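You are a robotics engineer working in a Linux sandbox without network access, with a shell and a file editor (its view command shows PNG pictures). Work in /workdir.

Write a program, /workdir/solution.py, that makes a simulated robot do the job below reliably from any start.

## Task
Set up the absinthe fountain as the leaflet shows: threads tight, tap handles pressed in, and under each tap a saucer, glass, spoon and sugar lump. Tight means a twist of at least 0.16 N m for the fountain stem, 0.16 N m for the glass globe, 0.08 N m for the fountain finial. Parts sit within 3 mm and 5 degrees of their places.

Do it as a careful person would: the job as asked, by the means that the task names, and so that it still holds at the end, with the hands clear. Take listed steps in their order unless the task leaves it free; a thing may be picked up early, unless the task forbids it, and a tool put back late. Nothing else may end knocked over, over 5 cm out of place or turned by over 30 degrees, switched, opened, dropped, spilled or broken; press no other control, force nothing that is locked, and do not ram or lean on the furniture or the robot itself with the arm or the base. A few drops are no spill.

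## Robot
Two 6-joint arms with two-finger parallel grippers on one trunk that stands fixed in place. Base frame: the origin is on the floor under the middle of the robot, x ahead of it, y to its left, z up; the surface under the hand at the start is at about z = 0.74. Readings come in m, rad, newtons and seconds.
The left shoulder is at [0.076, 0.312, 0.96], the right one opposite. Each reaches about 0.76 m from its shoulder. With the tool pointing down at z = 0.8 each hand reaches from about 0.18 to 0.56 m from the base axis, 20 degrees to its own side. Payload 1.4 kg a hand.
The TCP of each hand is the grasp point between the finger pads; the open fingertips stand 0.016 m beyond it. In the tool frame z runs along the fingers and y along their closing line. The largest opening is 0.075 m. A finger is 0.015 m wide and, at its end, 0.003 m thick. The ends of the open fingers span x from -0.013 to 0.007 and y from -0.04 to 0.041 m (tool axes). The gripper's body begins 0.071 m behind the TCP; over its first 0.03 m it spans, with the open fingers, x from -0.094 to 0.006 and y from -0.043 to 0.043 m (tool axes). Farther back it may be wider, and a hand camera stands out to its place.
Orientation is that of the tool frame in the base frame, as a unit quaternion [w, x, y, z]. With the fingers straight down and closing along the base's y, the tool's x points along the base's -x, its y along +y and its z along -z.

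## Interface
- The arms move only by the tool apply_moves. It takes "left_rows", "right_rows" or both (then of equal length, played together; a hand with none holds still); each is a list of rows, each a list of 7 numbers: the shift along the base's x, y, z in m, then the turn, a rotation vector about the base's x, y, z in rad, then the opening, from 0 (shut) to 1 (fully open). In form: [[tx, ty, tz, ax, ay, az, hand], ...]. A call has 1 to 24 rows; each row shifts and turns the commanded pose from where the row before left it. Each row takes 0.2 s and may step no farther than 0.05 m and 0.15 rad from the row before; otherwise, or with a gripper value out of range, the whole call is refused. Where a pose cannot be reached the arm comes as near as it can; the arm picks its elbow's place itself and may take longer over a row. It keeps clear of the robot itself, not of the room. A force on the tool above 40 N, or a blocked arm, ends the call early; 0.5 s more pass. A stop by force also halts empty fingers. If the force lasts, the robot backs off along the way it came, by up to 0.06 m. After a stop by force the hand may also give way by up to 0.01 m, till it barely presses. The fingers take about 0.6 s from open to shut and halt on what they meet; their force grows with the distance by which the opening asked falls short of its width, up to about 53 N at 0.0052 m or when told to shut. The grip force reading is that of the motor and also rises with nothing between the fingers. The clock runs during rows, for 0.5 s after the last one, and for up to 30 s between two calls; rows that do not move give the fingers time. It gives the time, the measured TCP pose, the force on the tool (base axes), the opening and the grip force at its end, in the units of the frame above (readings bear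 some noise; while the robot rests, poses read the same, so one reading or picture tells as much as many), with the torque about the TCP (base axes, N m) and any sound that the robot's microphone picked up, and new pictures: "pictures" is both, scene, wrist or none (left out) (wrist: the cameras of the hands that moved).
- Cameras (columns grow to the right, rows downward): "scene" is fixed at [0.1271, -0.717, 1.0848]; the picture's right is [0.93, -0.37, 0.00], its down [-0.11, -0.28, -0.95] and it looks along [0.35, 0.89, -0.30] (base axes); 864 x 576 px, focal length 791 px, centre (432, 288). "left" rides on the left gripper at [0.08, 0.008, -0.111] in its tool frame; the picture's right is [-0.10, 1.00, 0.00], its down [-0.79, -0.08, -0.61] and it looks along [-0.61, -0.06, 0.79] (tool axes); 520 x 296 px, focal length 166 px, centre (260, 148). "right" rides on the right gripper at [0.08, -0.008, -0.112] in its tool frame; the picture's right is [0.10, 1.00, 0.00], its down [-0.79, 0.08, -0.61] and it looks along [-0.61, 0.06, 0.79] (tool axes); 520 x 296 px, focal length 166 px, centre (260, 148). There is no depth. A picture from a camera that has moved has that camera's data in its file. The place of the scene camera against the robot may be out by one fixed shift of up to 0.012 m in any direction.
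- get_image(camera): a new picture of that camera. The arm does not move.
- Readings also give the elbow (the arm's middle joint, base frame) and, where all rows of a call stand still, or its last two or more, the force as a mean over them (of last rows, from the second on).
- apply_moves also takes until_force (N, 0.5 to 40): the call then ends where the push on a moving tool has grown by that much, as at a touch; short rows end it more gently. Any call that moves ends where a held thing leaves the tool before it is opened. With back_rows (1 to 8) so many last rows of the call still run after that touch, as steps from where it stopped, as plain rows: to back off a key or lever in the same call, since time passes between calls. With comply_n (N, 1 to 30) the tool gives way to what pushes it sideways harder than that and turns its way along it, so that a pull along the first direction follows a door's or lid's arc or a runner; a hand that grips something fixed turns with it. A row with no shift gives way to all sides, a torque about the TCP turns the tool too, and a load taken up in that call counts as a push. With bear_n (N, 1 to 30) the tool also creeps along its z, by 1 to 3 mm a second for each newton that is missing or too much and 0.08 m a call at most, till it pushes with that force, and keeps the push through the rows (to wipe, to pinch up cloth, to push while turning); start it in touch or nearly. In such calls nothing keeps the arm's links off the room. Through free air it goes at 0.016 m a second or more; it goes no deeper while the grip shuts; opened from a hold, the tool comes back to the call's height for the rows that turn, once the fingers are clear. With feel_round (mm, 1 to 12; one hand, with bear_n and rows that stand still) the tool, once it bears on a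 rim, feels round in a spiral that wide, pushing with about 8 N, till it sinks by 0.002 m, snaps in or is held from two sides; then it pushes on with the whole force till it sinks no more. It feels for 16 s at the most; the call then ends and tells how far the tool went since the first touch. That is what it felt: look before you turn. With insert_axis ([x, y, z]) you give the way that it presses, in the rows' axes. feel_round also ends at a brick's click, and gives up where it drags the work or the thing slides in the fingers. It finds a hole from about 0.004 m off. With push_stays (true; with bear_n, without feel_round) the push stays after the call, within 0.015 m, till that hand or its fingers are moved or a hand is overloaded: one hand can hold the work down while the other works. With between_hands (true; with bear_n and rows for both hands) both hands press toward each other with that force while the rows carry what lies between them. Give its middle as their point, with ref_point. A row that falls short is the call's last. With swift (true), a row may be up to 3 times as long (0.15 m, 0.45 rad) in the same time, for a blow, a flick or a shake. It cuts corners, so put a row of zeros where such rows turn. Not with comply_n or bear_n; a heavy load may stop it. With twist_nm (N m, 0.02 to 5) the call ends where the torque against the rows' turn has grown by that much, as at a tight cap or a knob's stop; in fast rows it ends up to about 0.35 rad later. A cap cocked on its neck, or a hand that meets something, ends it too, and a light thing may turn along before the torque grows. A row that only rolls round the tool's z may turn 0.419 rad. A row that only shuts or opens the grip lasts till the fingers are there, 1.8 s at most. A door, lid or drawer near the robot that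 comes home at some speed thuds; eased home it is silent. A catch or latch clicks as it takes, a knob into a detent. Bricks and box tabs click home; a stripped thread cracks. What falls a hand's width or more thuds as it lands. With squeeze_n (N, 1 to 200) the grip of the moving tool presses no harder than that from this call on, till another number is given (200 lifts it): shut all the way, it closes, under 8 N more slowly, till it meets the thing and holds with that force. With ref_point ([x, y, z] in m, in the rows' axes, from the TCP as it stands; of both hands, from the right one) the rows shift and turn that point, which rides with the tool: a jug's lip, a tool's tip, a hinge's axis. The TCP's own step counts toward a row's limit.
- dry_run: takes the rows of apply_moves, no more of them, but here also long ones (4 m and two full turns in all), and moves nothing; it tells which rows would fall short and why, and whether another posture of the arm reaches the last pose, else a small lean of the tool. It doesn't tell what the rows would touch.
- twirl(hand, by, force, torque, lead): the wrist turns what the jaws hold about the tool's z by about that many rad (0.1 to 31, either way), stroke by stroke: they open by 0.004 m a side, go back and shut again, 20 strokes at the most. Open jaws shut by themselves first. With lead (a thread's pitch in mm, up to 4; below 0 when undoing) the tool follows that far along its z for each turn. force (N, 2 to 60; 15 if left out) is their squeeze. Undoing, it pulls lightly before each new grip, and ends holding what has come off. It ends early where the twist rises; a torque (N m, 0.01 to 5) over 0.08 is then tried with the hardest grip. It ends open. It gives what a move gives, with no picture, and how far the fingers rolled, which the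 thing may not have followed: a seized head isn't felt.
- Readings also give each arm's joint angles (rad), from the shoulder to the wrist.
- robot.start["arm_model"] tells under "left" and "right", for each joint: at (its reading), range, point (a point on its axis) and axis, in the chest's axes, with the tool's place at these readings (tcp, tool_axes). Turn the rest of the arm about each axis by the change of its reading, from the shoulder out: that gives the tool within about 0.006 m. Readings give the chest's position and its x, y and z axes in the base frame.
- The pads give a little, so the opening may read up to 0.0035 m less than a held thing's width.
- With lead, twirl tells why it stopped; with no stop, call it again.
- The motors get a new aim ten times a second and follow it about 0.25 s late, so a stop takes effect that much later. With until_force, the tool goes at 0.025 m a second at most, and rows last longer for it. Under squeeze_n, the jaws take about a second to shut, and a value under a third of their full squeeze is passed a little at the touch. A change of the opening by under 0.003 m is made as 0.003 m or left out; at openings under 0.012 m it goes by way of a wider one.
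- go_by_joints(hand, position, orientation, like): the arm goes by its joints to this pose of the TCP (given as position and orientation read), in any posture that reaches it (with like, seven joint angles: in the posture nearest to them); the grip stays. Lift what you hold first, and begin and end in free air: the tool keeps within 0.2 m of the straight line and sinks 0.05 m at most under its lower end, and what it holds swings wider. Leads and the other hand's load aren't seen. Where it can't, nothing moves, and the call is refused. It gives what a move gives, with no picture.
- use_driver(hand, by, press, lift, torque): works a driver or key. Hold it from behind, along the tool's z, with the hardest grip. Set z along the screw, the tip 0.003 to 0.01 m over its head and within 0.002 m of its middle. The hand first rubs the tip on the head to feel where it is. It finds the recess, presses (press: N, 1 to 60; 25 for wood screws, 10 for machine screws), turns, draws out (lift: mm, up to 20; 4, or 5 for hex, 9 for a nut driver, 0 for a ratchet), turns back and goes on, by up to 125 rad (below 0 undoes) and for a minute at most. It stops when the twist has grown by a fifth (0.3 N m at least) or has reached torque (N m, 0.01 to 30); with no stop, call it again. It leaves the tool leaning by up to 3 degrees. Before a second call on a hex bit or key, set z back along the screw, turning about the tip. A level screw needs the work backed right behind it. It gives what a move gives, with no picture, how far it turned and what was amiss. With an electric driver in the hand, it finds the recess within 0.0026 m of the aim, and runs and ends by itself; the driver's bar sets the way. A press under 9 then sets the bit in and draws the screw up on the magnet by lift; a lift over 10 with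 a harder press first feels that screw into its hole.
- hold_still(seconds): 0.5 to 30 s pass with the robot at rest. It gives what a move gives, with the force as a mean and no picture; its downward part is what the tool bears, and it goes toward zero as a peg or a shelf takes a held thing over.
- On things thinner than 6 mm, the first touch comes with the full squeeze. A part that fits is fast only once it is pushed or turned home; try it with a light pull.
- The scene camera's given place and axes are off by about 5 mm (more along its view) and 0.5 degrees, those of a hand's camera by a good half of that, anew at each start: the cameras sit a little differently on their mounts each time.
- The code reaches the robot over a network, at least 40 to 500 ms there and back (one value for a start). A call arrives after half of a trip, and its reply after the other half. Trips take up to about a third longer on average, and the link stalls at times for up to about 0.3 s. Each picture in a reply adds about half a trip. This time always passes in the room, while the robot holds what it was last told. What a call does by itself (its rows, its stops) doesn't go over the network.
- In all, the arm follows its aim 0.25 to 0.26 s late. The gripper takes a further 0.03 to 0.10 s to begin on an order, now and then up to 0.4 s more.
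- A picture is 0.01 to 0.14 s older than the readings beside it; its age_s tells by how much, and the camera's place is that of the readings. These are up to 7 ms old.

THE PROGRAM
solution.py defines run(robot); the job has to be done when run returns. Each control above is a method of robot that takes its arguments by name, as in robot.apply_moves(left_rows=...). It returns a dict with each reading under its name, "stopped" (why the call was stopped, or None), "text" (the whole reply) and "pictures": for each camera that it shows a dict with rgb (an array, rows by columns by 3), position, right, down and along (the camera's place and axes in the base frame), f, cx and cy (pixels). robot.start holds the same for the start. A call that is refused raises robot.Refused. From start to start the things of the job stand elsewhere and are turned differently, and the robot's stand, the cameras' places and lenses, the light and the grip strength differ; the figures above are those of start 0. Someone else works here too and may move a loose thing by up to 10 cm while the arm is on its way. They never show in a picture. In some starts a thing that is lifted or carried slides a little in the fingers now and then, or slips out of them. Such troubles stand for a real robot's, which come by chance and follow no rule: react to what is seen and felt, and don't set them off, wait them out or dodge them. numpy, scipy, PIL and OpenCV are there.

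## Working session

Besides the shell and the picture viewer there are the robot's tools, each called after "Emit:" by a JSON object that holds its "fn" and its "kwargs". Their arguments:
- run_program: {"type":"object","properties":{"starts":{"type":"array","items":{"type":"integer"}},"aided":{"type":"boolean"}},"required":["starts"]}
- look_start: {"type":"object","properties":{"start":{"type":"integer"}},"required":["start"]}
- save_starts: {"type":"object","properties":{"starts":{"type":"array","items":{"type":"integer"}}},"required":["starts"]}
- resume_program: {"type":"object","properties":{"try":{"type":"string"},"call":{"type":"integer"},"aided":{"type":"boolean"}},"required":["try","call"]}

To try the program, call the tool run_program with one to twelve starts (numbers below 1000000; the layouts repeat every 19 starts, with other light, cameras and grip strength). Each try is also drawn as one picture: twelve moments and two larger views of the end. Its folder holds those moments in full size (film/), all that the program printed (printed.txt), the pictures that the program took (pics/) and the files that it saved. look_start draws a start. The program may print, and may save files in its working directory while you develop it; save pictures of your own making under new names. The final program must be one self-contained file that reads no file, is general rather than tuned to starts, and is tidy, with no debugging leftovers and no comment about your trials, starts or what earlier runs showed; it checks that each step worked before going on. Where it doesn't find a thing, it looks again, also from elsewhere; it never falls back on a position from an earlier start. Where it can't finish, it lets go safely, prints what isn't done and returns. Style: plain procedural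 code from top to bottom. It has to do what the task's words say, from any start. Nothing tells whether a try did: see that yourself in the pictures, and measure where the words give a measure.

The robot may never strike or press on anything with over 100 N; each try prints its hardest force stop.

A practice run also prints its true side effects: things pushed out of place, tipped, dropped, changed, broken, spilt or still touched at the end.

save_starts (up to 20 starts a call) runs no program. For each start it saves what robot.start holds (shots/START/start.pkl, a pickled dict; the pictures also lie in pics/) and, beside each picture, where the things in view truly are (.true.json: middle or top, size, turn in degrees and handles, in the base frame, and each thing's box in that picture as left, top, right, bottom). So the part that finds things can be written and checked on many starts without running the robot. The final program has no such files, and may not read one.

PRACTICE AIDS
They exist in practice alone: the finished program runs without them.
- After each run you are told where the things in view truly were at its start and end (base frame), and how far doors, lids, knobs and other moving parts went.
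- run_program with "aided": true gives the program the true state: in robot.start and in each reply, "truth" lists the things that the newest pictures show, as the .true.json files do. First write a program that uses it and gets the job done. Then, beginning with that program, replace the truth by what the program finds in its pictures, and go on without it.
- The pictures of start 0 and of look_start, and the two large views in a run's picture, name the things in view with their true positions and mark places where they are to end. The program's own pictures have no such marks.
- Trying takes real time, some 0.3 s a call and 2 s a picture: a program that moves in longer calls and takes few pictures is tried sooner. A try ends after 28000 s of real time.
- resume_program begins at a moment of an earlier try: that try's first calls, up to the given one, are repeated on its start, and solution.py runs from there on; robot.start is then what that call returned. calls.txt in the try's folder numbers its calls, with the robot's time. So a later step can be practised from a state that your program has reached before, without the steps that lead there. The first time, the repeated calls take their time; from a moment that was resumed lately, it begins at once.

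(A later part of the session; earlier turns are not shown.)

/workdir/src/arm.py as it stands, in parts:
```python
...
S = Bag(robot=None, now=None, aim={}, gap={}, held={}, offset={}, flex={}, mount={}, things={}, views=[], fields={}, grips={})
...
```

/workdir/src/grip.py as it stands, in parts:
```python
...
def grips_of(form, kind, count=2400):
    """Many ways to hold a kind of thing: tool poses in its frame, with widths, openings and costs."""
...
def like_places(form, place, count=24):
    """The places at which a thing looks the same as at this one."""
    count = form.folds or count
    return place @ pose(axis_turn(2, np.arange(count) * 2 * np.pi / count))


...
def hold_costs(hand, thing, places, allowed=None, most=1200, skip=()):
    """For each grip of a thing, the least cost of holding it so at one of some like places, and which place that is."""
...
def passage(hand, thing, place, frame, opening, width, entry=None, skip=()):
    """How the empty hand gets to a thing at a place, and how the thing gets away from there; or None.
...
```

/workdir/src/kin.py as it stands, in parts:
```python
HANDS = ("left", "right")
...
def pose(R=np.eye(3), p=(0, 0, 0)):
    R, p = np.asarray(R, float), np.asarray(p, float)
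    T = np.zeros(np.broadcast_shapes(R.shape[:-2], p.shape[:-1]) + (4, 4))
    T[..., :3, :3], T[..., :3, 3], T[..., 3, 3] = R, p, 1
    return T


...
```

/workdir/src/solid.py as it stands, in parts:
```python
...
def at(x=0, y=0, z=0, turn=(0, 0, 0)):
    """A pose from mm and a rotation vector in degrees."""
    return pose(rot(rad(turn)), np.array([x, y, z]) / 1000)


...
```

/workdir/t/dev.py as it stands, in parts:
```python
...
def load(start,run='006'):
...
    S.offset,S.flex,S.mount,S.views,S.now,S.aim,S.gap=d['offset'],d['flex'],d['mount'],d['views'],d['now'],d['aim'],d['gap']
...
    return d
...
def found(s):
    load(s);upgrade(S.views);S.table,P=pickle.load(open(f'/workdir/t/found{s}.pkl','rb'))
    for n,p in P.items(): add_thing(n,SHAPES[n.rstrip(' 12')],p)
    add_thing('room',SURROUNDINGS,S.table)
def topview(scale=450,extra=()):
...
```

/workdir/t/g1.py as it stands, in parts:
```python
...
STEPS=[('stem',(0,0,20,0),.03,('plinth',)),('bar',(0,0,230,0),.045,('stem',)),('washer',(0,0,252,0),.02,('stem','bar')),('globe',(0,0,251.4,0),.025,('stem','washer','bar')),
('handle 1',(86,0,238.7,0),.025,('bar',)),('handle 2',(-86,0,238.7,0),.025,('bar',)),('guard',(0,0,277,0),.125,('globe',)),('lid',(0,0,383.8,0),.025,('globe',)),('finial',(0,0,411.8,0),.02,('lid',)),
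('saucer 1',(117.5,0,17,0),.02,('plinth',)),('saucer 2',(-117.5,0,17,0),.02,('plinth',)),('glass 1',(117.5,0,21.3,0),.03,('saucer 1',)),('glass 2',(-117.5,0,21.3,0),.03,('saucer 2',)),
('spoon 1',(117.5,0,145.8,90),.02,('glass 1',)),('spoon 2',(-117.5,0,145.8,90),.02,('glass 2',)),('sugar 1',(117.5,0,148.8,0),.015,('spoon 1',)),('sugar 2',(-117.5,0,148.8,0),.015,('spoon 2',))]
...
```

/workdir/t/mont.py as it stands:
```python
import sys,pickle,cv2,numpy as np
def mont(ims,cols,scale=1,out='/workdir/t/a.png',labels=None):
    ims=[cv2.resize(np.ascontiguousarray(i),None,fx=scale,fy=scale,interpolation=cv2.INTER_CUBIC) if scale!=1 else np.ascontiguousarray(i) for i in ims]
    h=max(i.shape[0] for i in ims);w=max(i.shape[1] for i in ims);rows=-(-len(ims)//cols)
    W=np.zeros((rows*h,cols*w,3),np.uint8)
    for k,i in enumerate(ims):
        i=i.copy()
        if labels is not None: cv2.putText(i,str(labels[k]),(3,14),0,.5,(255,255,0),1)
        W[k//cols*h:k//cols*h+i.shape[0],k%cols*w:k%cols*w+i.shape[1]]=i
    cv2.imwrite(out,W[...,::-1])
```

```bash
cd /workdir; cat src/grip.py src/survey.py; cat t/g1.py t/dev.py t/mk.py t/f2.py t/ex4.py
```

```text
def across(low, high, width, cost=0.0):
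    """A hold across a round part's axis, between two heights."""
    return (0, 0, low), (0, 0, high), EY, width, cost


HOLDS = {
    "stem": [across(34, 46, 18.2, 0.3), across(80, 100, 30.4), across(105, 150, 22, 0.5), across(155, 183, 17), across(204, 206, 28.8)],
    "bar": [((0, 0, 10), (0, 0, 12), (np.sin(a), np.cos(a), 0), 35.6, 0.0) for a in rad([-35, -20, 0, 20, 35])]
           + [((28, 0, 9.2), (45, 0, 9.2), (0, np.cos(a), np.sin(a)), 9.8, 0.8) for a in rad([-45, -25, 0, 25, 45])],
    "washer": [across(1.5, 1.5, 31.8)],
    "globe": [across(1, 4, 50), across(134, 138, 65.6, 0.4), ((0, 31, 133), (0, 31, 135), (0, 0.98, -0.18), 3.6, 0.3)],
    "handle": [((0, 0, 24), (0, 0, 29), EX, 21.6, 0.0), ((0, 0, 26), (0, 0, 29), EY, 5.4, 0.0)],
    "guard": [across(106, 109, 13.4), across(60, 90, 5.8, 0.3)],
    "lid": [across(33, 34, 4.4)],
    "finial": [across(16, 19, 21.6)],
    "saucer": [((0, 44, 13.1), (0, 46, 14.5), (0, -0.575, 0.818), 3.0, 0.0)],
    "glass": [across(48, 52, 41.2), across(14, 19, 12, 0.3), across(84, 100, 59, 0.8)],
    "spoon": [((-62, 0, 1), (-50, 0, 1), EY, 10.2, 0.0), ((-22, 0, 1), (-14, 0, 1), EY, 42, 0.3)],
    "sugar": [((0, 0, 9), (0, 0, 11), EY, 15.6, 0.0)],
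}
PAD = np.array([(x, 0, z) for z in np.arange(16, -30, -2) for x in np.linspace(6, -9 - 0.7 * (16 - z), 9)]) / 1000


def grips_of(form, kind, count=2400):
    """Many ways to hold a kind of thing: tool poses in its frame, with widths, openings and costs."""
    if kind not in S.grips:
        choice = rng.integers(len(HOLDS[kind]), size=count)
        low, high, closing, width, cost = (np.array(column, float)[choice] for column in zip(*HOLDS[kind]))
        contact, closing = (low + rng.uniform(size=(count, 1)) * (high - low)) / 1000, unit(closing) * rng.choice([-1, 1], (count, 1))
        R = tool_frame(np.cross(closing, rng.normal(size=(count, 3))), closing)
        depth = rng.choice([0.013, 0.012, 0.01, 0.008, 0.005, 0.001, -0.003], count)
        frames = pose(R, contact - R[..., 0] * (0.25 * depth - 0.005)[:, None] - R[..., 2] * depth[:, None])
        width, spare = width / 1000, rng.choice([0.005, 0.007, 0.011], count)

        def room(points):
            return pieces_distance(form.pieces, carry(frames, points).reshape(-1, 3)).reshape(count, -1)

        pads = np.concatenate([PAD + np.outer(side * width / 2, EY)[:, None] for side in (-1, 1)], 1)
        bite = room(pads).min(1)
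        width, opening = width - 2 * bite, np.minimum(width - 2 * bite + 2 * spare, MAX_GAP)
        free = np.minimum((room(hand_balls("left", opening)) - HAND_RADII).min(1),
                          (room(hand_balls("left", width)) - HAND_RADII)[:, 2 * len(FINGER_BALLS):].min(1))
        kept = (np.abs(bite) < (0.003 if kind in ("stem", "glass") else 0.0012)) & (free > 0.003)
        cost = cost + 1.2 * ramp(depth, 0.007, 0.014) ** 2 + 0.3 * ramp(depth, 0.002, -0.004) + 0.8 * ramp(free, 0.009, 0.003)
        S.grips[kind] = Bag(frames=frames[kept], contact=contact[kept], width=width[kept], opening=opening[kept], cost=cost[kept])
    return S.grips[kind]


def like_places(form, place, count=24):
    """The places at which a thing looks the same as at this one."""
    count = form.folds or count
    return place @ pose(axis_turn(2, np.arange(count) * 2 * np.pi / count))


def strain(thing, places, contact, closing):
    """The cost of the turning load that a thing's weight puts on a grip."""
    moment = 9.81 * thing.mass * np.cross(thing.shape.weight_at - contact, places[..., 2, :3])
    return 5 * np.abs((moment * closing).sum(-1)) + 2 * norm(moment, axis=-1)


def posture_cost(q, reach):
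    return 1.5 * ramp(reach, 0.25, 0) ** 2 + 0.15 * (q[..., 4] - np.pi / 2) ** 2 + 0.08 * q[..., 5] ** 2


def hold_costs(hand, thing, places, allowed=None, most=1200, skip=()):
    """For each grip of a thing, the least cost of holding it so at one of some like places, and which place that is."""
    grips = grips_of(thing.shape, thing.kind)
    allowed = np.arange(len(grips.cost)) if allowed is None else allowed
    q, reach = solve(hand, places[:, None] @ grips.frames[allowed])
    p, g = np.nonzero(reach > 0)
    costs = np.full((len(places), len(grips.cost)), np.inf)
    q, reach, g = q[p, g], reach[p, g], allowed[g]
    lowest = carry(inv(S.table) @ places[p] @ grips.frames[g], hand_balls(hand, grips.opening[g])[:, CORNER_BALLS])[..., 2]
    cost = grips.cost[g] / 2 + posture_cost(q, reach) + strain(thing, places[p], grips.contact[g], grips.frames[g, :3, 1])
    kept = np.nonzero((lowest - HAND_RADII[CORNER_BALLS]).min(1) > 0.001)[0]
    kept = kept[np.argsort(cost[kept] + rng.exponential(1.0, len(kept)))[:most]]
    if len(kept):
        room = clearance(hand, q[kept], grips.opening[g[kept]], (thing.name, *skip), load=False, partner=False)
        costs[p[kept], g[kept]] = np.where(room > 0.001, cost[kept] + 1.5 * ramp(room, 0.008, 0.001) ** 2, np.inf)
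    return costs.min(0), places[costs.argmin(0)]


CORNER_BALLS = [0, 4, 47, 53, 54, 58, 101, 107, -1]


def passage(hand, thing, place, frame, opening, width, entry=None, skip=()):
    """How the empty hand gets to a thing at a place, and how the thing gets away from there; or None.

    With an entry, the thing goes straight up by that height.
    """
    T, kept = place @ frame, (thing.pose, thing.in_hand, S.held[hand])
    thing.pose, S.held[hand] = place, None
    empty = way_out(hand, T, opening)
    thing.in_hand, S.held[hand] = inv(frame), thing
    loaded = None
    if empty and entry is None:
        loaded = way_out(hand, T, width, True)
    elif empty:
        shifts = np.outer(np.linspace(0, entry, int(entry / 0.008) + 2)[1:], up())
        q, reach = solve(hand, shifted(T, shifts))
        room = min(clearance(hand, q, width, load=False, partner=False).min(), clearance(hand, q, width, ("room", *skip), partner=False).min())
        loaded = Bag(shifts=shifts, cost=posture_cost(q[-1], reach[-1]) / 2) if reach.min() > 0 and room > 0.001 else None
    thing.pose, thing.in_hand, S.held[hand] = kept
    return Bag(place=place, empty=empty.shifts, loaded=loaded.shifts, cost=empty.cost + loaded.cost) if loaded else None


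def best_move(hand, thing, source, target, goal, tries=12):
    """The best grip that works both at the source and at the target, which are given as hold costs."""
    grips, total, best = grips_of(thing.shape, thing.kind), source[0] + target[0], None
    for _ in range(tries):
        k = total.argmin()
        if total[k] >= (best.cost - 1.2 if best else np.inf):
            break
        hold = grips.frames[k], grips.opening[k], grips.width[k]
        start = passage(hand, thing, source[1][k], *hold)
        end = start and passage(hand, thing, target[1][k], *hold, goal.entry, goal.skip)
        if end and (not best or total[k] + start.cost + end.cost < best.cost):
            best = Bag(hand=hand, frame=hold[0], opening=hold[1], width=hold[2], contact=grips.contact[k], start=start, end=end, goal=goal,
                       cost=total[k] + start.cost + end.cost)
        total = total + 0.5 * (norm(source[1][:, :3] @ grips.frames - source[1][k, :3] @ hold[0], axis=(1, 2)) < 0.25)
        total[k] = np.inf
    return best


def free_spots(thing, count=400):
    """Places on the table and the plinth where a thing could be put down."""
    form, plinth = thing.shape, S.things["plinth"]
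    rests = np.array([pose(p=-carry(rest, form.links[:, 0])[:, 2].min() * EZ) @ rest for rest in form.rests])
    x, y = (rng.uniform(-1, 1, (count, 2)) * TABLE_HALF).T
    places = on_table(x, y, rng.uniform(-np.pi, np.pi, count), rests[rng.integers(len(rests), size=count)])
    points = carry(places, form.skin[::2])
    local = carry(inv(S.table), points)
    feet = local[..., 2] < 0.004
    on_top = ((np.abs(local[..., :2]) < TABLE_HALF - 0.025).all(-1) | ~feet).all(1)
    u, v, _ = np.moveaxis(np.abs(carry(inv(plinth.pose), points)), -1, 0)
    in_recess = ((np.hypot(u - 0.1175, v) < 0.033) | ~feet).all(1)
    room = room_for(points, 0.0, (thing.name, "room"))
    return places[on_top & (room > 0.02) & (local[..., 0].max(1) < TABLE_HALF[0] - 0.05)]


def plan_move(thing, goal):
    """The next move that brings a thing to its goal, directly or by way of a free spot on the table."""
    here = like_places(thing.shape, thing.pose)
    sources = {hand: hold_costs(hand, thing, here) for hand in HANDS}
    targets = {hand: hold_costs(hand, thing, goal.places, skip=goal.skip[:0]) for hand in goal.hands}
    moves = [best_move(hand, thing, sources[hand], targets[hand], goal) for hand in goal.hands]
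    best = min(filter(None, moves), key=lambda move: move.cost, default=None)
    if best and best.cost < 6:
        return best
    best_cost = best.cost - 2.5 if best else np.inf
    first = {hand: np.argsort(cost + rng.exponential(0.5, len(cost)))[:min(60, np.isfinite(cost).sum())] for hand, (cost, _) in sources.items()}
    last = {hand: np.argsort(cost + rng.exponential(0.5, len(cost)))[:min(60, np.isfinite(cost).sum())] for hand, (cost, _) in targets.items()}
    stops = []
    for spot in free_spots(thing, 1500)[:150]:
        there = like_places(thing.shape, spot, 16)
        onward = [(hand, hold_costs(hand, thing, there, last[hand], 30)) for hand in goal.hands]
        taker, taken = min(onward, key=lambda item: (item[1][0] + targets[item[0]][0]).min())
        rest = (taken[0] + targets[taker][0]).min()
        for hand in HANDS:
            if len(first[hand]) and rest < np.inf:
                brought = hold_costs(hand, thing, there, first[hand], 30)
                stops.append(((brought[0] + sources[hand][0]).min() + rest, hand, brought, taker, taken, there))
    for cost, hand, brought, taker, taken, there in sorted(stops, key=lambda stop: stop[0])[:12]:
        if cost * 0.6 + 1.5 < best_cost:
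            move = best_move(hand, thing, sources[hand], brought, Bag(places=there, entry=0.03, skip=(), final=False), 5)
            follower = move and best_move(taker, thing, taken, targets[taker], goal, 5)
            if follower and 0.6 * (move.cost + follower.cost) < best_cost:
                best, best_cost = move, 0.6 * (move.cost + follower.cost)
                best.follower = follower  # dev
    return best
TABLE_Z = 0.74
SURVEY = {
    "left": [(0.32, 0.40, 0.93, 10, 100, 10), (0.34, 0.50, 0.95, -50, 90, -40), (0.42, 0.61, 0.95, -30, 50, -30),
             (0.40, 0.68, 0.94, 30, 70, 20), (0.45, 0.58, 0.94, 40, 60, -20), (0.32, 0.58, 1.15, 10, 50, 60),
             (0.38, 0.56, 0.93, -10, 40, -10), (0.30, 0.49, 0.93, -10, 55, -70), (0.45, 0.30, 0.93, 30, 45, -40),
             (0.45, 0.33, 0.93, -60, 90, 50), (0.45, 0.11, 0.93, -60, 45, 20), (0.35, 0.11, 0.93, 0, 65, -10),
             (0.35, 0.19, 1.15, 0, 50, 50), (0.36, 0.15, 0.93, 40, 35, 70), (0.42, 0.10, 0.93, -60, 90, -50)],
    "right": [(0.34, -0.35, 0.95, 90, 85, 60), (0.40, -0.38, 0.93, 60, 40, 20), (0.45, -0.28, 0.93, 70, 95, -50),
              (0.41, -0.01, 1.15, 50, 55, -100), (0.39, 0.11, 0.93, 60, 75, -70), (0.43, 0.15, 1.05, 20, 35, -50),
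              (0.38, 0.10, 0.93, 60, 40, -100), (0.40, -0.02, 0.93, 40, 70, 20), (0.29, 0.01, 0.95, -40, 90, -30),
              (0.37, 0.11, 0.93, 50, 75, 50), (0.36, -0.03, 0.95, 10, 45, 70), (0.40, -0.20, 0.93, 50, 40, 60),
              (0.46, -0.10, 0.93, 0, 62, 0), (0.46, -0.26, 0.93, 0, 62, 0), (0.33, -0.22, 0.93, 0, 85, 0)]}


def rest_joints(hand):
    return solve(hand, pose(aim(rad(35) * SIDE[hand], rad(75)), (0.27, 0.47 * SIDE[hand], 1.03)))[0]


def park(hand):
    if np.abs(joints(hand) - rest_joints(hand)).max() > 0.1:
        travel(hand, rest_joints(hand))


def begin(robot):
    S.robot, S.now, S.things, S.views = robot, robot.start, {}, []
    for hand in HANDS:
        S.offset[hand], S.flex[hand], S.mount[hand] = np.zeros(6), USUAL_FLEX.copy(), nominal_mount(hand)
        S.held[hand], S.gap[hand], S.aim[hand] = None, gap(hand), fk(hand, read_joints(hand))
    add_thing("table", shape(block((150, -1500, 0), (1500, 1500, 1000 * TABLE_Z), GREY)), np.eye(4))
    add_thing("unknown", shape(block((200, -1500, 700), (1500, 1500, 885), GREY), block((560, -1500, 700), (1500, 1500, 1020), GREY)), np.eye(4))


def survey():
    """Looks over the table from many sides and calibrates both arms from those pictures."""
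    park("right")
    for hand in HANDS:
        for k, (x, y, z, *angles) in enumerate(SURVEY[hand]):
            S.gap[hand] = MAX_GAP * (k % 2)
            travel(hand, solve(hand, pose(aim(*rad(angles)), (x, y, z)))[0], 1.05, 0.012)
            send(hand, [aimed(hand)] * 2)
            describe(snap(hand))
        park(hand)
    S.pairs = match_views(S.views)
    S.pairs = S.pairs[calibrate(S.views, S.pairs)]
exec(open('/workdir/t/dev.py').read())
STEPS=[('stem',(0,0,20,0),.03,('plinth',)),('bar',(0,0,230,0),.045,('stem',)),('washer',(0,0,252,0),.02,('stem','bar')),('globe',(0,0,251.4,0),.025,('stem','washer','bar')),
('handle 1',(86,0,238.7,0),.025,('bar',)),('handle 2',(-86,0,238.7,0),.025,('bar',)),('guard',(0,0,277,0),.125,('globe',)),('lid',(0,0,383.8,0),.025,('globe',)),('finial',(0,0,411.8,0),.02,('lid',)),
('saucer 1',(117.5,0,17,0),.02,('plinth',)),('saucer 2',(-117.5,0,17,0),.02,('plinth',)),('glass 1',(117.5,0,21.3,0),.03,('saucer 1',)),('glass 2',(-117.5,0,21.3,0),.03,('saucer 2',)),
('spoon 1',(117.5,0,145.8,90),.02,('glass 1',)),('spoon 2',(-117.5,0,145.8,90),.02,('glass 2',)),('sugar 1',(117.5,0,148.8,0),.015,('spoon 1',)),('sugar 2',(-117.5,0,148.8,0),.015,('spoon 2',))]
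def desc(m,w):
    T=w.place@m.frame;return 'p%3.0f'%np.degrees(np.arcsin(-T[2,2]))
if __name__=='__main__':
  for s in eval(sys.argv[1]):
    found(s);P=S.things['plinth'].pose
    if P[1,0]>0: P=P@at(turn=(0,0,180))
    print('start',s)
    for n,(x,y,z,a),entry,skip in STEPS:
        t=S.things[n];G=P@at(x,y,z,(0,0,a));t0=time.time()
        if len(sys.argv)<3 or t.kind in sys.argv[2:]:
            m=plan_move(t,Bag(places=like_places(t.shape,G),entry=entry,skip=skip,hands=['left'],final=True))
            out='NONE'
            if m:
                out=' => '.join('%s c%.1f at%s %s-%s'%(k.hand[0],k.cost,(k.contact*1000).round().astype(int),desc(k,k.start),desc(k,k.end)) for k in [m]+([m.follower] if hasattr(m,'follower') else []))
            print('  %-9s %4.1fs %s'%(n,time.time()-t0,out),len(S.grips[t.kind].cost));sys.stdout.flush()
        t.pose=G
import os
os.environ['OPENBLAS_NUM_THREADS']='1'
import sys,pickle,time,glob,json
sys.path.insert(0,'/workdir/t')
for _m in open('/workdir/src/ORDER').read().split():
    exec(compile(open(f'/workdir/src/{_m}.py').read(),f'/workdir/src/{_m}.py','exec'))
from mont import mont
np.set_printoptions(precision=3,suppress=True,linewidth=200)
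def reset():
    for h in HANDS: S.offset[h]=np.zeros(6);S.flex[h]=USUAL_FLEX.copy();S.mount[h]=nominal_mount(h);S.held[h]=None
def truth(start):
    out={}
    for c in ['scene','left','right']:
        for t in json.load(open(f'/workdir/shots/{start%19}/pics/000_{c}.true.json'))['things']:
            out[(t['name'],tuple(t['centre']))]=t
    return list(out.values())
def load(start,run='006'):
    d=pickle.load(open(f'/workdir/runs/{run if start<12 else "008"}_start{start}/survey.pkl','rb'))
    S.offset,S.flex,S.mount,S.views,S.now,S.aim,S.gap=d['offset'],d['flex'],d['mount'],d['views'],d['now'],d['aim'],d['gap']
    S.held={h:None for h in HANDS};S.things={};S.fields={};S.calibration=d['cal'];S.pairs=d['pairs']
    return d
def cloud():
    P=S.pairs;V=S.views
    first=np.cumsum([0]+[len(v.spots) for v in V[:30]]);spots=np.concatenate([v.spots for v in V[:30]]);T=np.array([v.pose for v in V])
    a=np.einsum('nij,nj->ni',T[P[:,0],:3,:3],spots[first[P[:,0]]+P[:,1]]);b=np.einsum('nij,nj->ni',T[P[:,2],:3,:3],spots[first[P[:,2]]+P[:,3]])
    ca,cb=T[P[:,0],:3,3],T[P[:,2],:3,3];n=np.cross(a,b);nn=(n*n).sum(1)
    ta=(np.cross(cb-ca,b)*n).sum(1)/nn;tb=(np.cross(cb-ca,a)*n).sum(1)/nn
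    ok=(nn>0.3**2)&(ta>0.05)&(tb>0.05)&(ta<.6)&(tb<.6)
    return ((ca+a*ta[:,None]+cb+b*tb[:,None])/2)[ok]
def rectify(v,T,xs,ys):
    G=np.stack([*np.meshgrid(xs,ys),np.zeros((len(ys),len(xs)))],-1)
    u,d=project(v,G@T[:3,:3].T+T[:3,3]);u=np.float32(u);u[d<.02]=-99
    return cv2.remap(v.rgb,u[...,0],u[...,1],cv2.INTER_CUBIC),cv2.remap(1-hand_mask(v),u[...,0],u[...,1],cv2.INTER_NEAREST)>0,d
def ortho(views,T,xs,ys):
    A=[]
    for v in views:
        im,ok,d=rectify(v,T,xs,ys);A.append(np.where((ok&(d<.5))[...,None],np.float32(im),np.nan))
    import warnings;warnings.simplefilter('ignore')
    return np.uint8(np.nan_to_num(np.nanmedian(A,0)))
def grid(im,xs,ys,step,every=1):
    im=np.ascontiguousarray(im);ov=im.copy()
    for ax,vals in enumerate((xs,ys)):
        for k in range(int(np.ceil(min(vals)/step)),int(np.floor(max(vals)/step))+1):
            p=int(round((k*step-vals[0])/(vals[1]-vals[0])))
            cv2.line(ov,*([(p,0),(p,9999)] if ax==0 else [(0,p),(9999,p)]),(0,255,255) if k%every==0 else (0,140,140),1)
            if k%every==0: cv2.putText(im,'%g'%round(k*step*1000),(p+2,10) if ax==0 else (0,p-2),0,.38,(255,255,0),1);cv2.putText(ov,'%g'%round(k*step*1000),(p+2,10) if ax==0 else (0,p-2),0,.38,(255,255,0),1)
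    return cv2.addWeighted(im,.7,ov,.3,0)
def close():
    load(0);return pickle.load(open('/workdir/runs/007_start0/close.pkl','rb'))
def facing(v,X,up=EZ):
    z=unit(X-v.pose[:3,3]);x=unit(np.cross(z,up));return pose(np.stack([x,np.cross(z,x),z],1),X)
def upgrade(V):
    for v in V:
        if hasattr(v,'tools'): v.mask=hand_mask(v);continue
        P=v.pose.copy();T=v.tool.copy();q=v.q.copy()
        v.time=1.0;v.gaps={v.hand:v.gap,other(v.hand):.075};v.facing=rest_joints(other(v.hand))-S.offset[other(v.hand)];v.facing_torque=np.zeros(6)
        place_view(v);v.pose,v.tool,v.q=P,T,q;v.tools[v.hand]=T;prepare(v)
    return V
def overlay(v,items,X,r,size=380,aspect=.76,up=EZ,skip=()):
    T=facing(v,X,up);xs=np.linspace(-r,r,size);k=int(size*(1-aspect)/2);ys=xs[k:size-k];im=rectify(v,T,xs,ys)[0];eye=v.pose[:3,3]
    for form,place in items:
        e=edges_in(v,form,place,screens_before(v,carry(place,form.centre),form.size,skip),most=600);d=e.points-eye;P=eye+d*(((X-eye)@T[:3,2])/(d@T[:3,2]))[:,None];L=carry(inv(T),P)
        for (x,y,_),o in zip(L,e.outline): cv2.circle(im,(int((x-xs[0])/(xs[1]-xs[0])*16),int((y-ys[0])/(xs[1]-xs[0])*16)),12,(0,255,0) if o else (255,0,255),-1,cv2.LINE_AA,4)
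    return im
def found(s):
    load(s);upgrade(S.views);S.table,P=pickle.load(open(f'/workdir/t/found{s}.pkl','rb'))
    for n,p in P.items(): add_thing(n,SHAPES[n.rstrip(' 12')],p)
    add_thing('room',SURROUNDINGS,S.table)
def topview(scale=450,extra=()):
    im=np.full((int(.75*scale),int(1.45*scale),3),30,np.uint8);px=lambda P:np.int32(np.c_[(.98-P[:,1])*scale,(.88-P[:,0])*scale])
    cv2.fillConvexPoly(im,cv2.convexHull(px(carry(S.table,TABLE.corners))),(70,75,85))
    for h in HANDS:
        for r in (.5,.6,.7): cv2.circle(im,tuple(px(np.array([[.06,.3*SIDE[h]]]))[0]),int(r*scale),(0,110,0) if h=='left' else (110,0,0),1)
    col={GOLD:(230,180,0),STEEL:(170,190,200),GLASS:(90,200,230),WHITE:(235,235,235),WOOD:(150,100,60),RED:(255,0,0),BLUE:(0,0,255),BLACK:(0,0,0),GREY:(120,120,120)}
    A=[(carry(t.pose,t.shape.skin),t.shape.paints) for t in S.things.values() if t.kind in SHAPES]+[(P,np.full(len(P),RED)) for P in extra]
    P=np.concatenate([a for a,_ in A]);M=np.concatenate([m for _,m in A]);o=np.argsort(P[:,2])
    for (u,v),m in zip(px(P[o]),M[o]): cv2.circle(im,(int(u),int(v)),0,col[m],-1)
    return im
import sys
parts=["import os\nos.environ['OPENBLAS_NUM_THREADS']='1'\n"]+[open(f'/workdir/src/{m}.py').read().strip('\n') for m in open('/workdir/src/ORDER').read().split()]
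parts+=[open('/workdir/t/'+f).read() for f in sys.argv[1:]]
open('/workdir/solution.py','w').write('\n\n\n'.join(parts)+'\n')
exec(open('/workdir/t/dev.py').read())
DEBUG=len(sys.argv)>2
NAMES={'marble plinth':'plinth','tap bar':'bar','rubber washer':'washer','ice guard':'guard','fountain lid':'lid','bistro saucer':'saucer','absinthe glass':'glass','absinthe spoon':'spoon','sugar lump':'sugar','fountain stem':'stem','glass globe':'globe','fountain finial':'finial'}
ORD=['plinth','leaflet','saucer 1','saucer 2','holder','bar','bar stand','rack','washer','washer stand','lid','stem','dish','finial','handle 1','handle 2','spoon 1','spoon 2','globe','glass 1','glass 2','guard','sugar 1','sugar 2']
for s in eval(sys.argv[1]):
    load(s);V=upgrade(S.views);S.table=pose(rot([0.0,0.015,0]),(0,0,0.743));find_table(V);out=[];t0=time.time()
    for n in ORD:
        k=n.rstrip(' 12');t=time.time();low,high=-TABLE_HALF-.02,TABLE_HALF+.02
        if k=='sugar': c=carry(inv(S.table),S.things['dish'].pose[:3,3])[:2];low,high=c-.03,c+.03
        r=search(k,V,low,high)
        if not r or r.score<.15: out.append((n,None));continue
        th=add_thing(n,SHAPES[k],r.place)
        out.append((n,r,time.time()-t))
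        if k in('plinth','dish'): level_table()
    tr=[(NAMES[t['name']],np.array(t['centre'])) for t in truth(s) if t['name'] in NAMES]
    P=[];Q=[]
    for n,t in S.things.items():
        c=[p for k,p in tr if k==t.kind]
        if c:
            p=min(c,key=lambda p:norm(p-middle(t)));t.true=p
            if norm(p-middle(t))<.04: P.append(middle(t));Q.append(p)
    P,Q=np.array(P),np.array(Q);Rr=Rotation.align_vectors(Q-Q.mean(0),P-P.mean(0))[0]
    print('start',s,'%.0fs'%(time.time()-t0),' '.join('%2d'%(o[1].score*100) if o[1] else '--' for o in out))
    for o in out:
        if o[1] is None: continue
        n,r,dt=o;t=S.things[n];e=norm((Rr.apply(middle(t)-P.mean(0))+Q.mean(0)-t.true)[:2])*1000 if hasattr(t,'true') else -1
        if DEBUG or e>4: print('   %-12s sup%.2f p%.2f sc%.2f err %.0f  %.1fs'%(n,r.support,r.paint,r.score,e,dt),(carry(inv(S.table),middle(t))*1000).round())
    sys.stdout.flush()
    pickle.dump((S.table,{n:t.pose for n,t in S.things.items()}),open(f'/workdir/t/found{s}.pkl','wb'))
import pickle,time
def run(robot):
    begin(robot)
    survey()
    for v in S.views: del v.looks,v.mask
    pickle.dump(dict(views=S.views,pairs=S.pairs,offset=S.offset,flex=S.flex,mount=S.mount,cal=S.calibration,now=S.now,aim=S.aim,gap=S.gap),open('survey.pkl','wb'))
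```

View /workdir/start0/pics/000_scene.png

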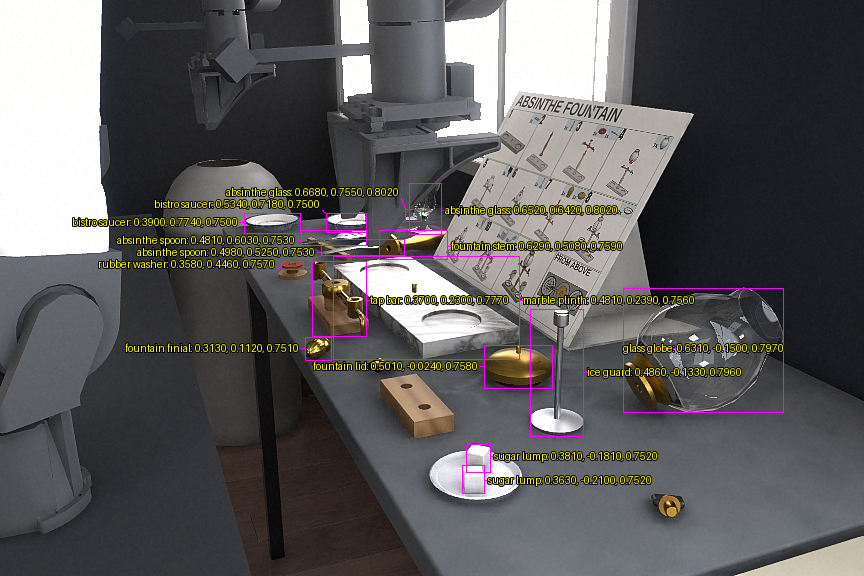

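```bash
cd /workdir; cat > t/v10.py <<'E'
exec(open('/workdir/t/dev.py').read())
ims=[]
for s in eval(sys.argv[1]):
    found(s);ims.append(topview(430))
mont(ims,3,1.0,labels=[str(s) for s in eval(sys.argv[1])])
E
python3 t/v10.py "range(12)"; time python3 t/g1.py "[0]"
```

```text
start 0
  stem       2.0s l c0.7 at[ 0  0 96] p 57-p 57 => l c0.7 at[ 0  0 93] p 63-p 24 1119
  bar        1.9s l c1.3 at[ 0  0 11] p 60-p 60 1008
  washer     0.7s l c0.9 at[0 0 2] p 57-p 57 2400
  globe      2.0s r c4.7 at[  0   0 136] p  5-p 29 => l c2.5 at[  0   0 136] p 18-p 48 528
  handle 1   0.6s l c4.8 at[ 0  0 28] p 85-p-10 1488
  handle 2   0.3s r c4.9 at[ 0  0 25] p 86-p 87 => l c2.8 at[ 0  0 24] p 79-p -4 1488
  guard      4.4s NONE 1517
  lid        0.5s NONE 17
  finial     0.8s l c1.0 at[ 0  0 19] p 88-p -1 2400
  saucer 1   0.7s NONE 335
  saucer 2   0.4s l c4.0 at[ 0 45 14] p 35-p 36 335
  glass 1    1.3s NONE 904
  glass 2    0.4s l c1.9 at[ 0  0 86] p 21-p 21 904
  spoon 1    0.7s l c1.1 at[-57   0   1] p 51-p 51 1744
  spoon 2    0.1s l c1.2 at[-57   0   1] p 51-p 51 1744
  sugar 1    0.8s NONE 2400
  sugar 2    2.2s NONE 2400
real	0m21.266s
user	0m19.779s
sys	0m1.437s
```

View /workdir/t/a.png

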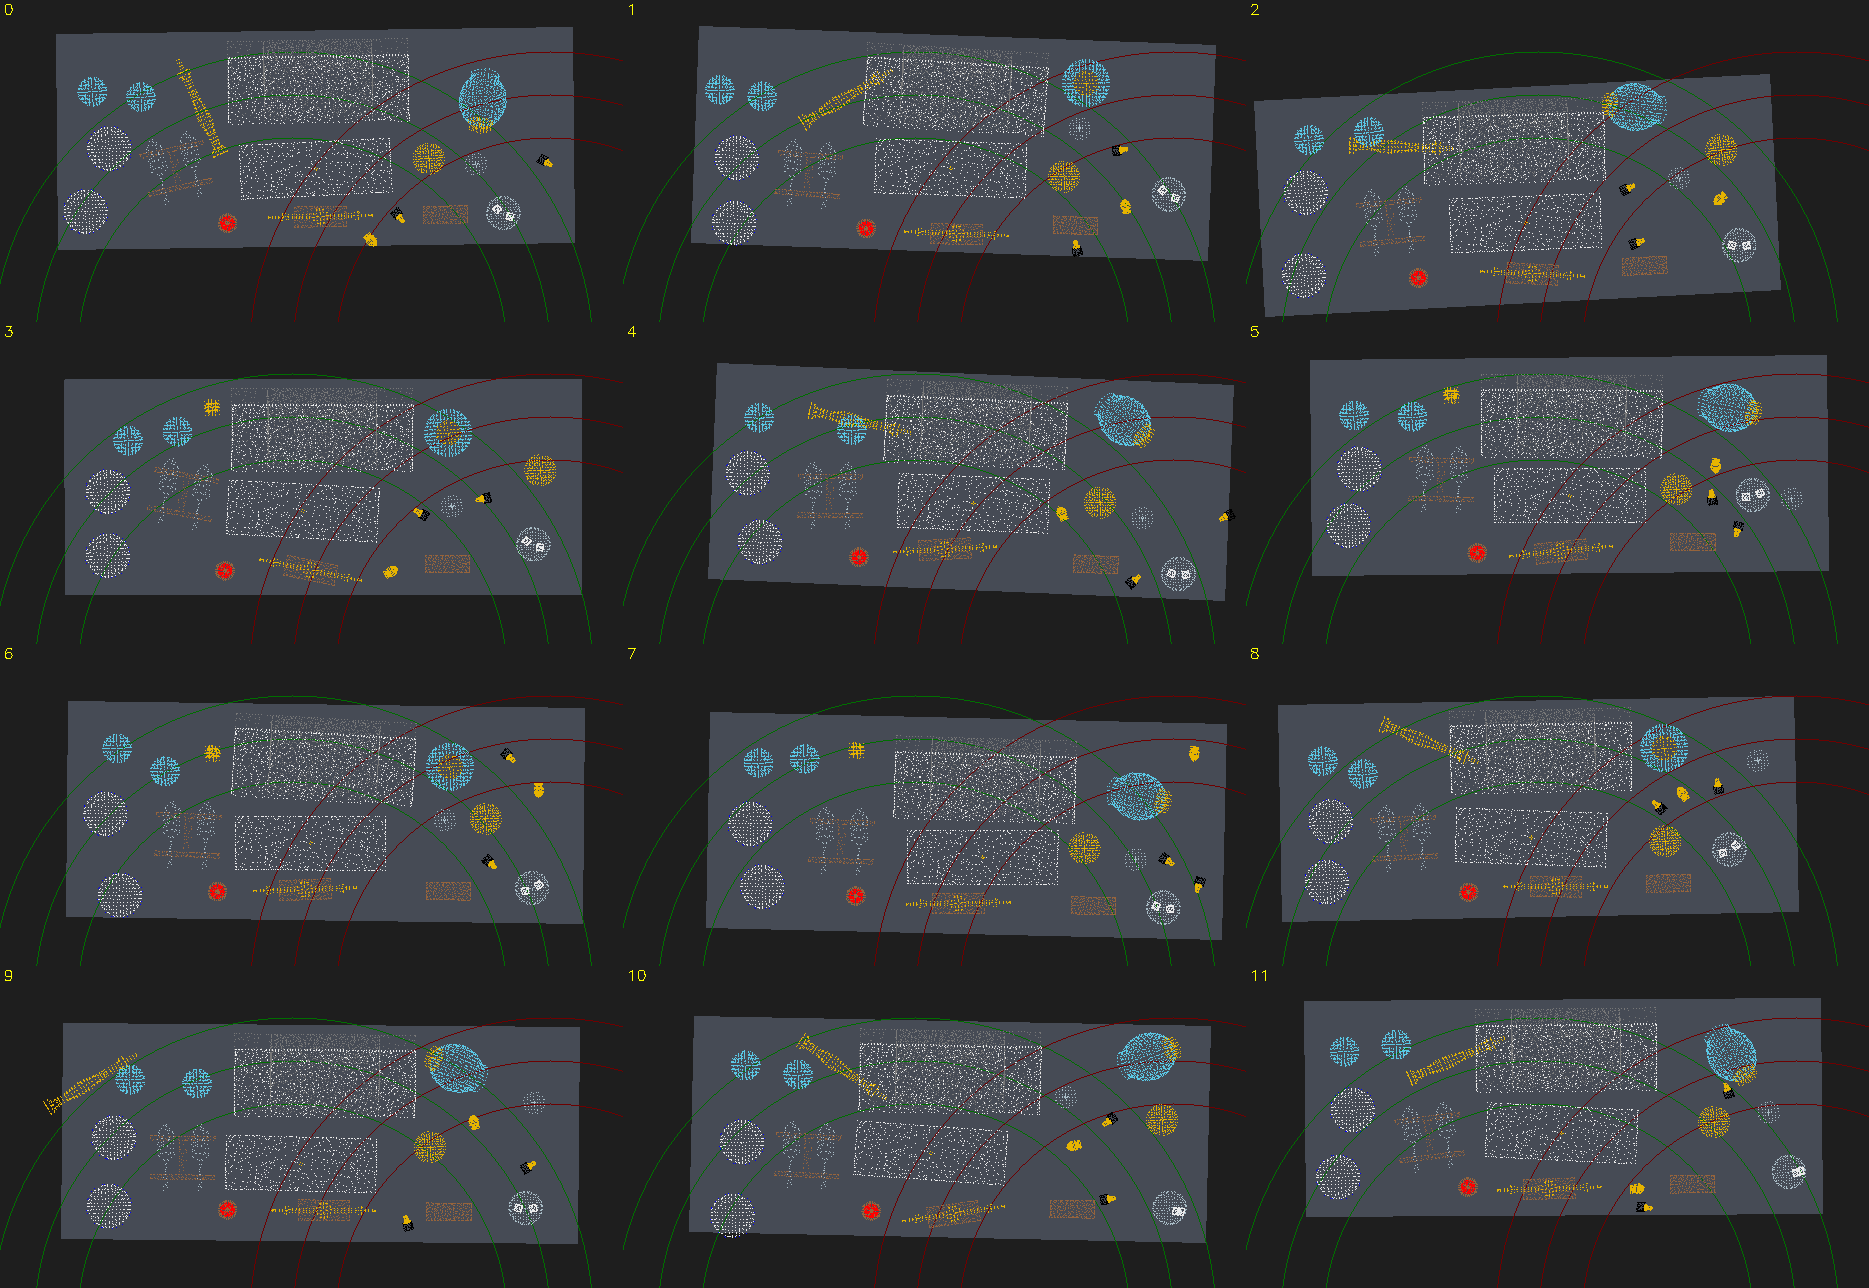

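```bash
cd /workdir; cat > t/g2.py <<'E'
__name__='x'
exec(open('/workdir/t/g1.py').read())
s=int(sys.argv[1]);found(s);P=S.things['plinth'].pose
if P[1,0]>0: P=P@at(turn=(0,0,180))
print(P[:3,3])
for n,(x,y,z,a),entry,skip in STEPS:
    t=S.things[n];G=P@at(x,y,z,(0,0,a))
    if t.kind in sys.argv[2:]:
        g=grips_of(t.shape,t.kind);here=like_places(t.shape,t.pose)
        print(n,t.pose[:3,3],len(g.cost))
        for h in HANDS:
            for nm,pl,en in(('src',here,None),('dst',like_places(t.shape,G),entry)):
                c,p=hold_costs(h,t,pl);ok=np.nonzero(np.isfinite(c))[0];ok=ok[np.argsort(c[ok])]
                pit=np.degrees(np.arcsin(-(p[ok]@g.frames[ok])[:,2,2]))
                good=sum(passage(h,t,p[k],g.frames[k],g.opening[k],g.width[k],en,skip) is not None for k in ok[:15])
                print('   ',h,nm,len(ok),'cost',c[ok[:1]],'pitch',np.percentile(pit,[0,50,100]).round() if len(ok) else '', 'passages',good)
    t.pose=G
E
python3 t/g2.py 0 guard lid saucer glass sugar globe
```

```text
[0.488 0.246 0.739]
globe [ 0.581 -0.136  0.76 ] 502
    left src 13 cost [1.931] pitch [34. 38. 44.] passages 12
    left dst 162 cost [0.506] pitch [-28.  20.  56.] passages 15
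    right src 34 cost [1.452] pitch [ 1. 33. 52.] passages 15
    right dst 72 cost [0.498] pitch [-28.  -6.  13.] passages 14
guard [ 0.498 -0.127  0.735] 1478
    left src 225 cost [0.001] pitch [ 5. 33. 60.] passages 15
    left dst 27 cost [0.616] pitch [34. 46. 56.] passages 0
    right src 422 cost [0.003] pitch [ 5. 53. 89.] passages 15
    right dst 0 cost [] pitch  passages 0
lid [ 0.511 -0.017  0.734] 17
    left src 4 cost [1.096] pitch [77. 81. 83.] passages 4
    left dst 0 cost [] pitch  passages 0
    right src 17 cost [1.023] pitch [76. 86. 90.] passages 15
    right dst 0 cost [] pitch  passages 0
saucer 1 [0.388 0.781 0.738] 334
    left src 125 cost [1.07] pitch [20. 34. 35.] passages 14
    left dst 1 cost [2.233] pitch [36. 36. 36.] passages 1
    right src 0 cost [] pitch  passages 0
    right dst 2 cost [2.213] pitch [35. 35. 35.] passages 2
saucer 2 [0.534 0.726 0.738] 334
    left src 158 cost [0.901] pitch [20. 34. 35.] passages 15
    left dst 1 cost [2.265] pitch [35. 35. 35.] passages 1
    right src 0 cost [] pitch  passages 0
    right dst 2 cost [2.767] pitch [35. 35. 35.] passages 2
glass 1 [0.666 0.765 0.735] 919
    left src 0 cost [] pitch  passages 0
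    left dst 180 cost [0.224] pitch [ 1. 27. 72.] passages 15
    right src 0 cost [] pitch  passages 0
    right dst 156 cost [0.23] pitch [-1. 24. 42.] passages 15
glass 2 [0.653 0.652 0.734] 919
    left src 66 cost [0.658] pitch [ 8. 23. 41.] passages 15
    left dst 159 cost [0.223] pitch [ 3. 28. 54.] passages 15
    right src 0 cost [] pitch  passages 0
    right dst 0 cost [] pitch  passages 0
sugar 1 [ 0.376 -0.206  0.74 ] 2400
    left src 69 cost [0.563] pitch [38. 49. 60.] passages 15
    left dst 62 cost [1.] pitch [ 1. 11. 27.] passages 15
    right src 356 cost [0.45] pitch [38. 67. 89.] passages 15
    right dst 150 cost [0.961] pitch [-7. 12. 44.] passages 15
sugar 2 [ 0.393 -0.176  0.74 ] 2400
    left src 78 cost [0.937] pitch [38. 56. 69.] passages 15
    left dst 57 cost [0.942] pitch [ 5. 18. 69.] passages 15
    right src 355 cost [0.287] pitch [38. 68. 90.] passages 15
    right dst 0 cost [] pitch  passages 0
```

```bash
cd /workdir; cat t/ex5.py | head -60; cat t/mont.py; ls runs runs/007_start0; tail -5 runs/007_start0/calls.txt; python3 - <<'E'
import pickle
d=pickle.load(open('/workdir/shots/0/start.pkl','rb'));print(d.keys());print(d['text'][:1500])
E
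```

```text
import pickle,time
def closeups(hand,X,dist,wish,n=6000):
    base=np.arctan2(X[1]-.3*SIDE[hand],X[0]-.06)
    R=aim(base+rng.uniform(-1.3,1.3,n),rng.uniform(0,1.9,n),rng.normal(size=n)*.35)
    ray=unit(np.c_[rng.uniform(-.9,.9,n),rng.uniform(-.5,.0,n),np.ones(n)])
    d=dist*rng.uniform(1,2.2,n)
    local=carry(S.mount[hand],ray*d[:,None])
    T=pose(R,X-np.einsum('nij,nj->ni',R,local))
    q,room=solve(hand,T);eye=carry(T,S.mount[hand][:3,3]);way=unit(eye-X)
    w=np.array([-np.cos(wish[0])*np.cos(wish[1]),-np.sin(wish[0])*np.cos(wish[1]),np.sin(wish[1])])
    cost=np.log(d*ray[:,2])+2.5*np.arccos(way@w)+.5*np.hypot(ray[:,0],ray[:,1])
    I=np.nonzero(room>0)[0];I=I[np.argsort(cost[I])][:900]
    for part in np.array_split(I,12):
        ok=clearance(hand,q[part],0.075)>.013
        if ok.any(): return q[part[ok][0]]
def run(robot):
    begin(robot)
    d=pickle.load(open('/workdir/runs/006_start0/survey.pkl','rb'))
    S.offset,S.flex,S.mount=d['offset'],d['flex'],d['mount'];del S.things['unknown']
    W=pose(rot([0.005,.0187,0]),(0,0,.7436))
    S.things['table'].pose=W@at(z=-740)
    def put(name,form,x,y,yaw=0): add_thing(name,form,W@at(x,y,0,(0,0,yaw)))
    C=lambda r,h:shape(rod(r,0,h,GREY));B=lambda a,b,h:shape(block((-a,-b,0),(a,b,h),GREY))
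    put('plinth',shape(block((-63,-175,0),(63,175,20),GREY),rod(6,0,34,GREY)),488,245,3)
    put('leaf',shape(hull([(0,-215,0),(0,215,0),(170,-215,290),(170,215,290),(250,-215,0),(250,215,0)],GREY)),590,245,1)
    put('wall',B(20,1500,900),830,0)
    put('bar',B(20,123,56),376,236,1);put('washer',C(22,26),361,451);put('guard',shape(rod(26,0,6,GREY),rod(9,0,114,GREY)),498,-127);put('lid',C(37,38),511,-17)
    put('s1',C(53,21),389,779);put('s2',C(53,21),535,724);put('g1',C(36,126),652,650);put('g2',C(36,126),666,763)
    put('rack',B(90,80,15),490,570,13);put('stem',B(122,24,46),631,516,25);put('globe',C(75,115),645,-143)
    put('dish',C(40,22),384,-191);put('holder',B(23,56,26),379,-60);put('fin',C(18,23),318,118);put('h1',C(18,18),379,55);put('h2',C(18,18),507,-287)
    out=[]
    plan={'left':[('washer',(361,451,15),.05),('bar',(376,236,37),.09),('barL',(376,326,37),.06),('s1',(389,779,10),.09),('spoons',(490,570,12),.1),('stemfoot',(545,478,20),.06),('stem',(631,516,20),.12),('g1',(652,650,62),.1),('recess',(482,355,20),.08),('stud',(488,245,25),.05),('fin',(318,118,11),.05),('h1',(379,55,8),.05)],
     'right':[('dish',(384,-191,10),.06),('h2',(507,-287,8),.05),('guard',(498,-127,56),.1),('globe',(645,-143,55),.12),('lid',(511,-17,18),.07),('holder',(379,-60,12),.08),('barR',(376,146,37),.06)]}
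    for hand in HANDS:
        park(other(hand))
        for name,X,dist in plan[hand]:
            X=carry(W,np.array(X)/1000);az=np.arctan2(X[1]-.3*SIDE[hand],X[0]-.06)
            for k,wish in enumerate([(az-.9,.15),(az,0),(az,1.5),(az+.9,.15)]):
                q=closeups(hand,X,dist,wish)
                if q is None: continue
                try: travel(hand,q,1,.015)
                except Trouble as e: print(name,e);continue
                send(hand,[aimed(hand)]*2);v=snap(hand);v.name=name;v.X=X;out.append(v)
        if hand=='left':
            for X in [(.63,.09,.79),(.63,.19,.79),(.63,.3,.79),(.63,.39,.79),(.67,.09,.87),(.67,.19,.87),(.67,.3,.87),(.67,.39,.87),(.71,.15,.94),(.71,.33,.94)]:
                q=closeups(hand,np.array(X),.05,(0,.5))
                if q is None: continue
                try: travel(hand,q,1,.015)
                except Trouble as e: print(X,e);continue
                send(hand,[aimed(hand)]*2);v=snap(hand);v.name='leaf';v.X=np.array(X);out.append(v)
    pickle.dump(out,open('close.pkl','wb'));print(len(out),time.process_time())
import sys,pickle,cv2,numpy as np
def mont(ims,cols,scale=1,out='/workdir/t/a.png',labels=None):
    ims=[cv2.resize(np.ascontiguousarray(i),None,fx=scale,fy=scale,interpolation=cv2.INTER_CUBIC) if scale!=1 else np.ascontiguousarray(i) for i in ims]
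    h=max(i.shape[0] for i in ims);w=max(i.shape[1] for i in ims);rows=-(-len(ims)//cols)
    W=np.zeros((rows*h,cols*w,3),np.uint8)
    for k,i in enumerate(ims):
        i=i.copy()
        if labels is not None: cv2.putText(i,str(labels[k]),(3,14),0,.5,(255,255,0),1)
        W[k//cols*h:k//cols*h+i.shape[0],k%cols*w:k%cols*w+i.shape[1]]=i
    cv2.imwrite(out,W[...,::-1])
runs:
002_start6
003_start0
004_start3
004_start6
004_start7
005_start6
006_start0
006_start1
006_start10
006_start11
006_start2
006_start3
006_start4
006_start5
006_start6
006_start7
006_start8
006_start9
007_start0
008_start12
008_start13
008_start14
008_start15
008_start16
008_start17
008_start18

runs/007_start0:
calls.txt
close.pkl
film
film.png
pics
printed.txt
solution.py
230 436.3 s apply_moves
231 436.5 s get_image
232 440.2 s apply_moves
233 441.3 s apply_moves
234 441.5 s get_image
dict_keys(['stopped', 'text', 'clock', 'left_position', 'left_orientation', 'left_force', 'left_moment', 'left_finger_gap', 'left_grip_force', 'left_joint angles', 'left_elbow', 'right_position', 'right_orientation', 'right_force', 'right_moment', 'right_finger_gap', 'right_grip_force', 'right_joint angles', 'right_elbow', 'chest position', 'chest axes', 'pictures', 'arm_model'])
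clock: 0.0
left_position: [0.2546, 0.4709, 0.9855]
left_orientation: [0.0, -0.001, 1.0, 0.006]
left_force: [-0.4, 0.4, 0.2]
left_moment: [0.01, -0.01, -0.04]
left_finger_gap: 0.075
left_grip_force: 0.0
left_joint angles: [-0.616, 0.075, 0.0, 1.726, 1.333, 1.581, -0.614]
left_elbow: [0.0919, 0.3228, 1.2229]
right_position: [0.3036, -0.1377, 0.9596]
right_orientation: [-0.003, 0.001, 1.0, 0.0]
right_force: [-0.2, 0.5, 0.0]
right_moment: [0.01, 0.0, 0.02]
right_finger_gap: 0.075
right_grip_force: 0.0
right_joint angles: [0.513, 0.229, 0.0, 1.651, 1.265, 1.567, 0.513]
right_elbow: [0.129, -0.2611, 1.2171]
chest position: [0.0002, -0.0003, 0.96]
chest axes: [[1.0, 0.0, 0.0], [0.0, 1.0, 0.0], [0.0, 0.0, 1.0]]
```

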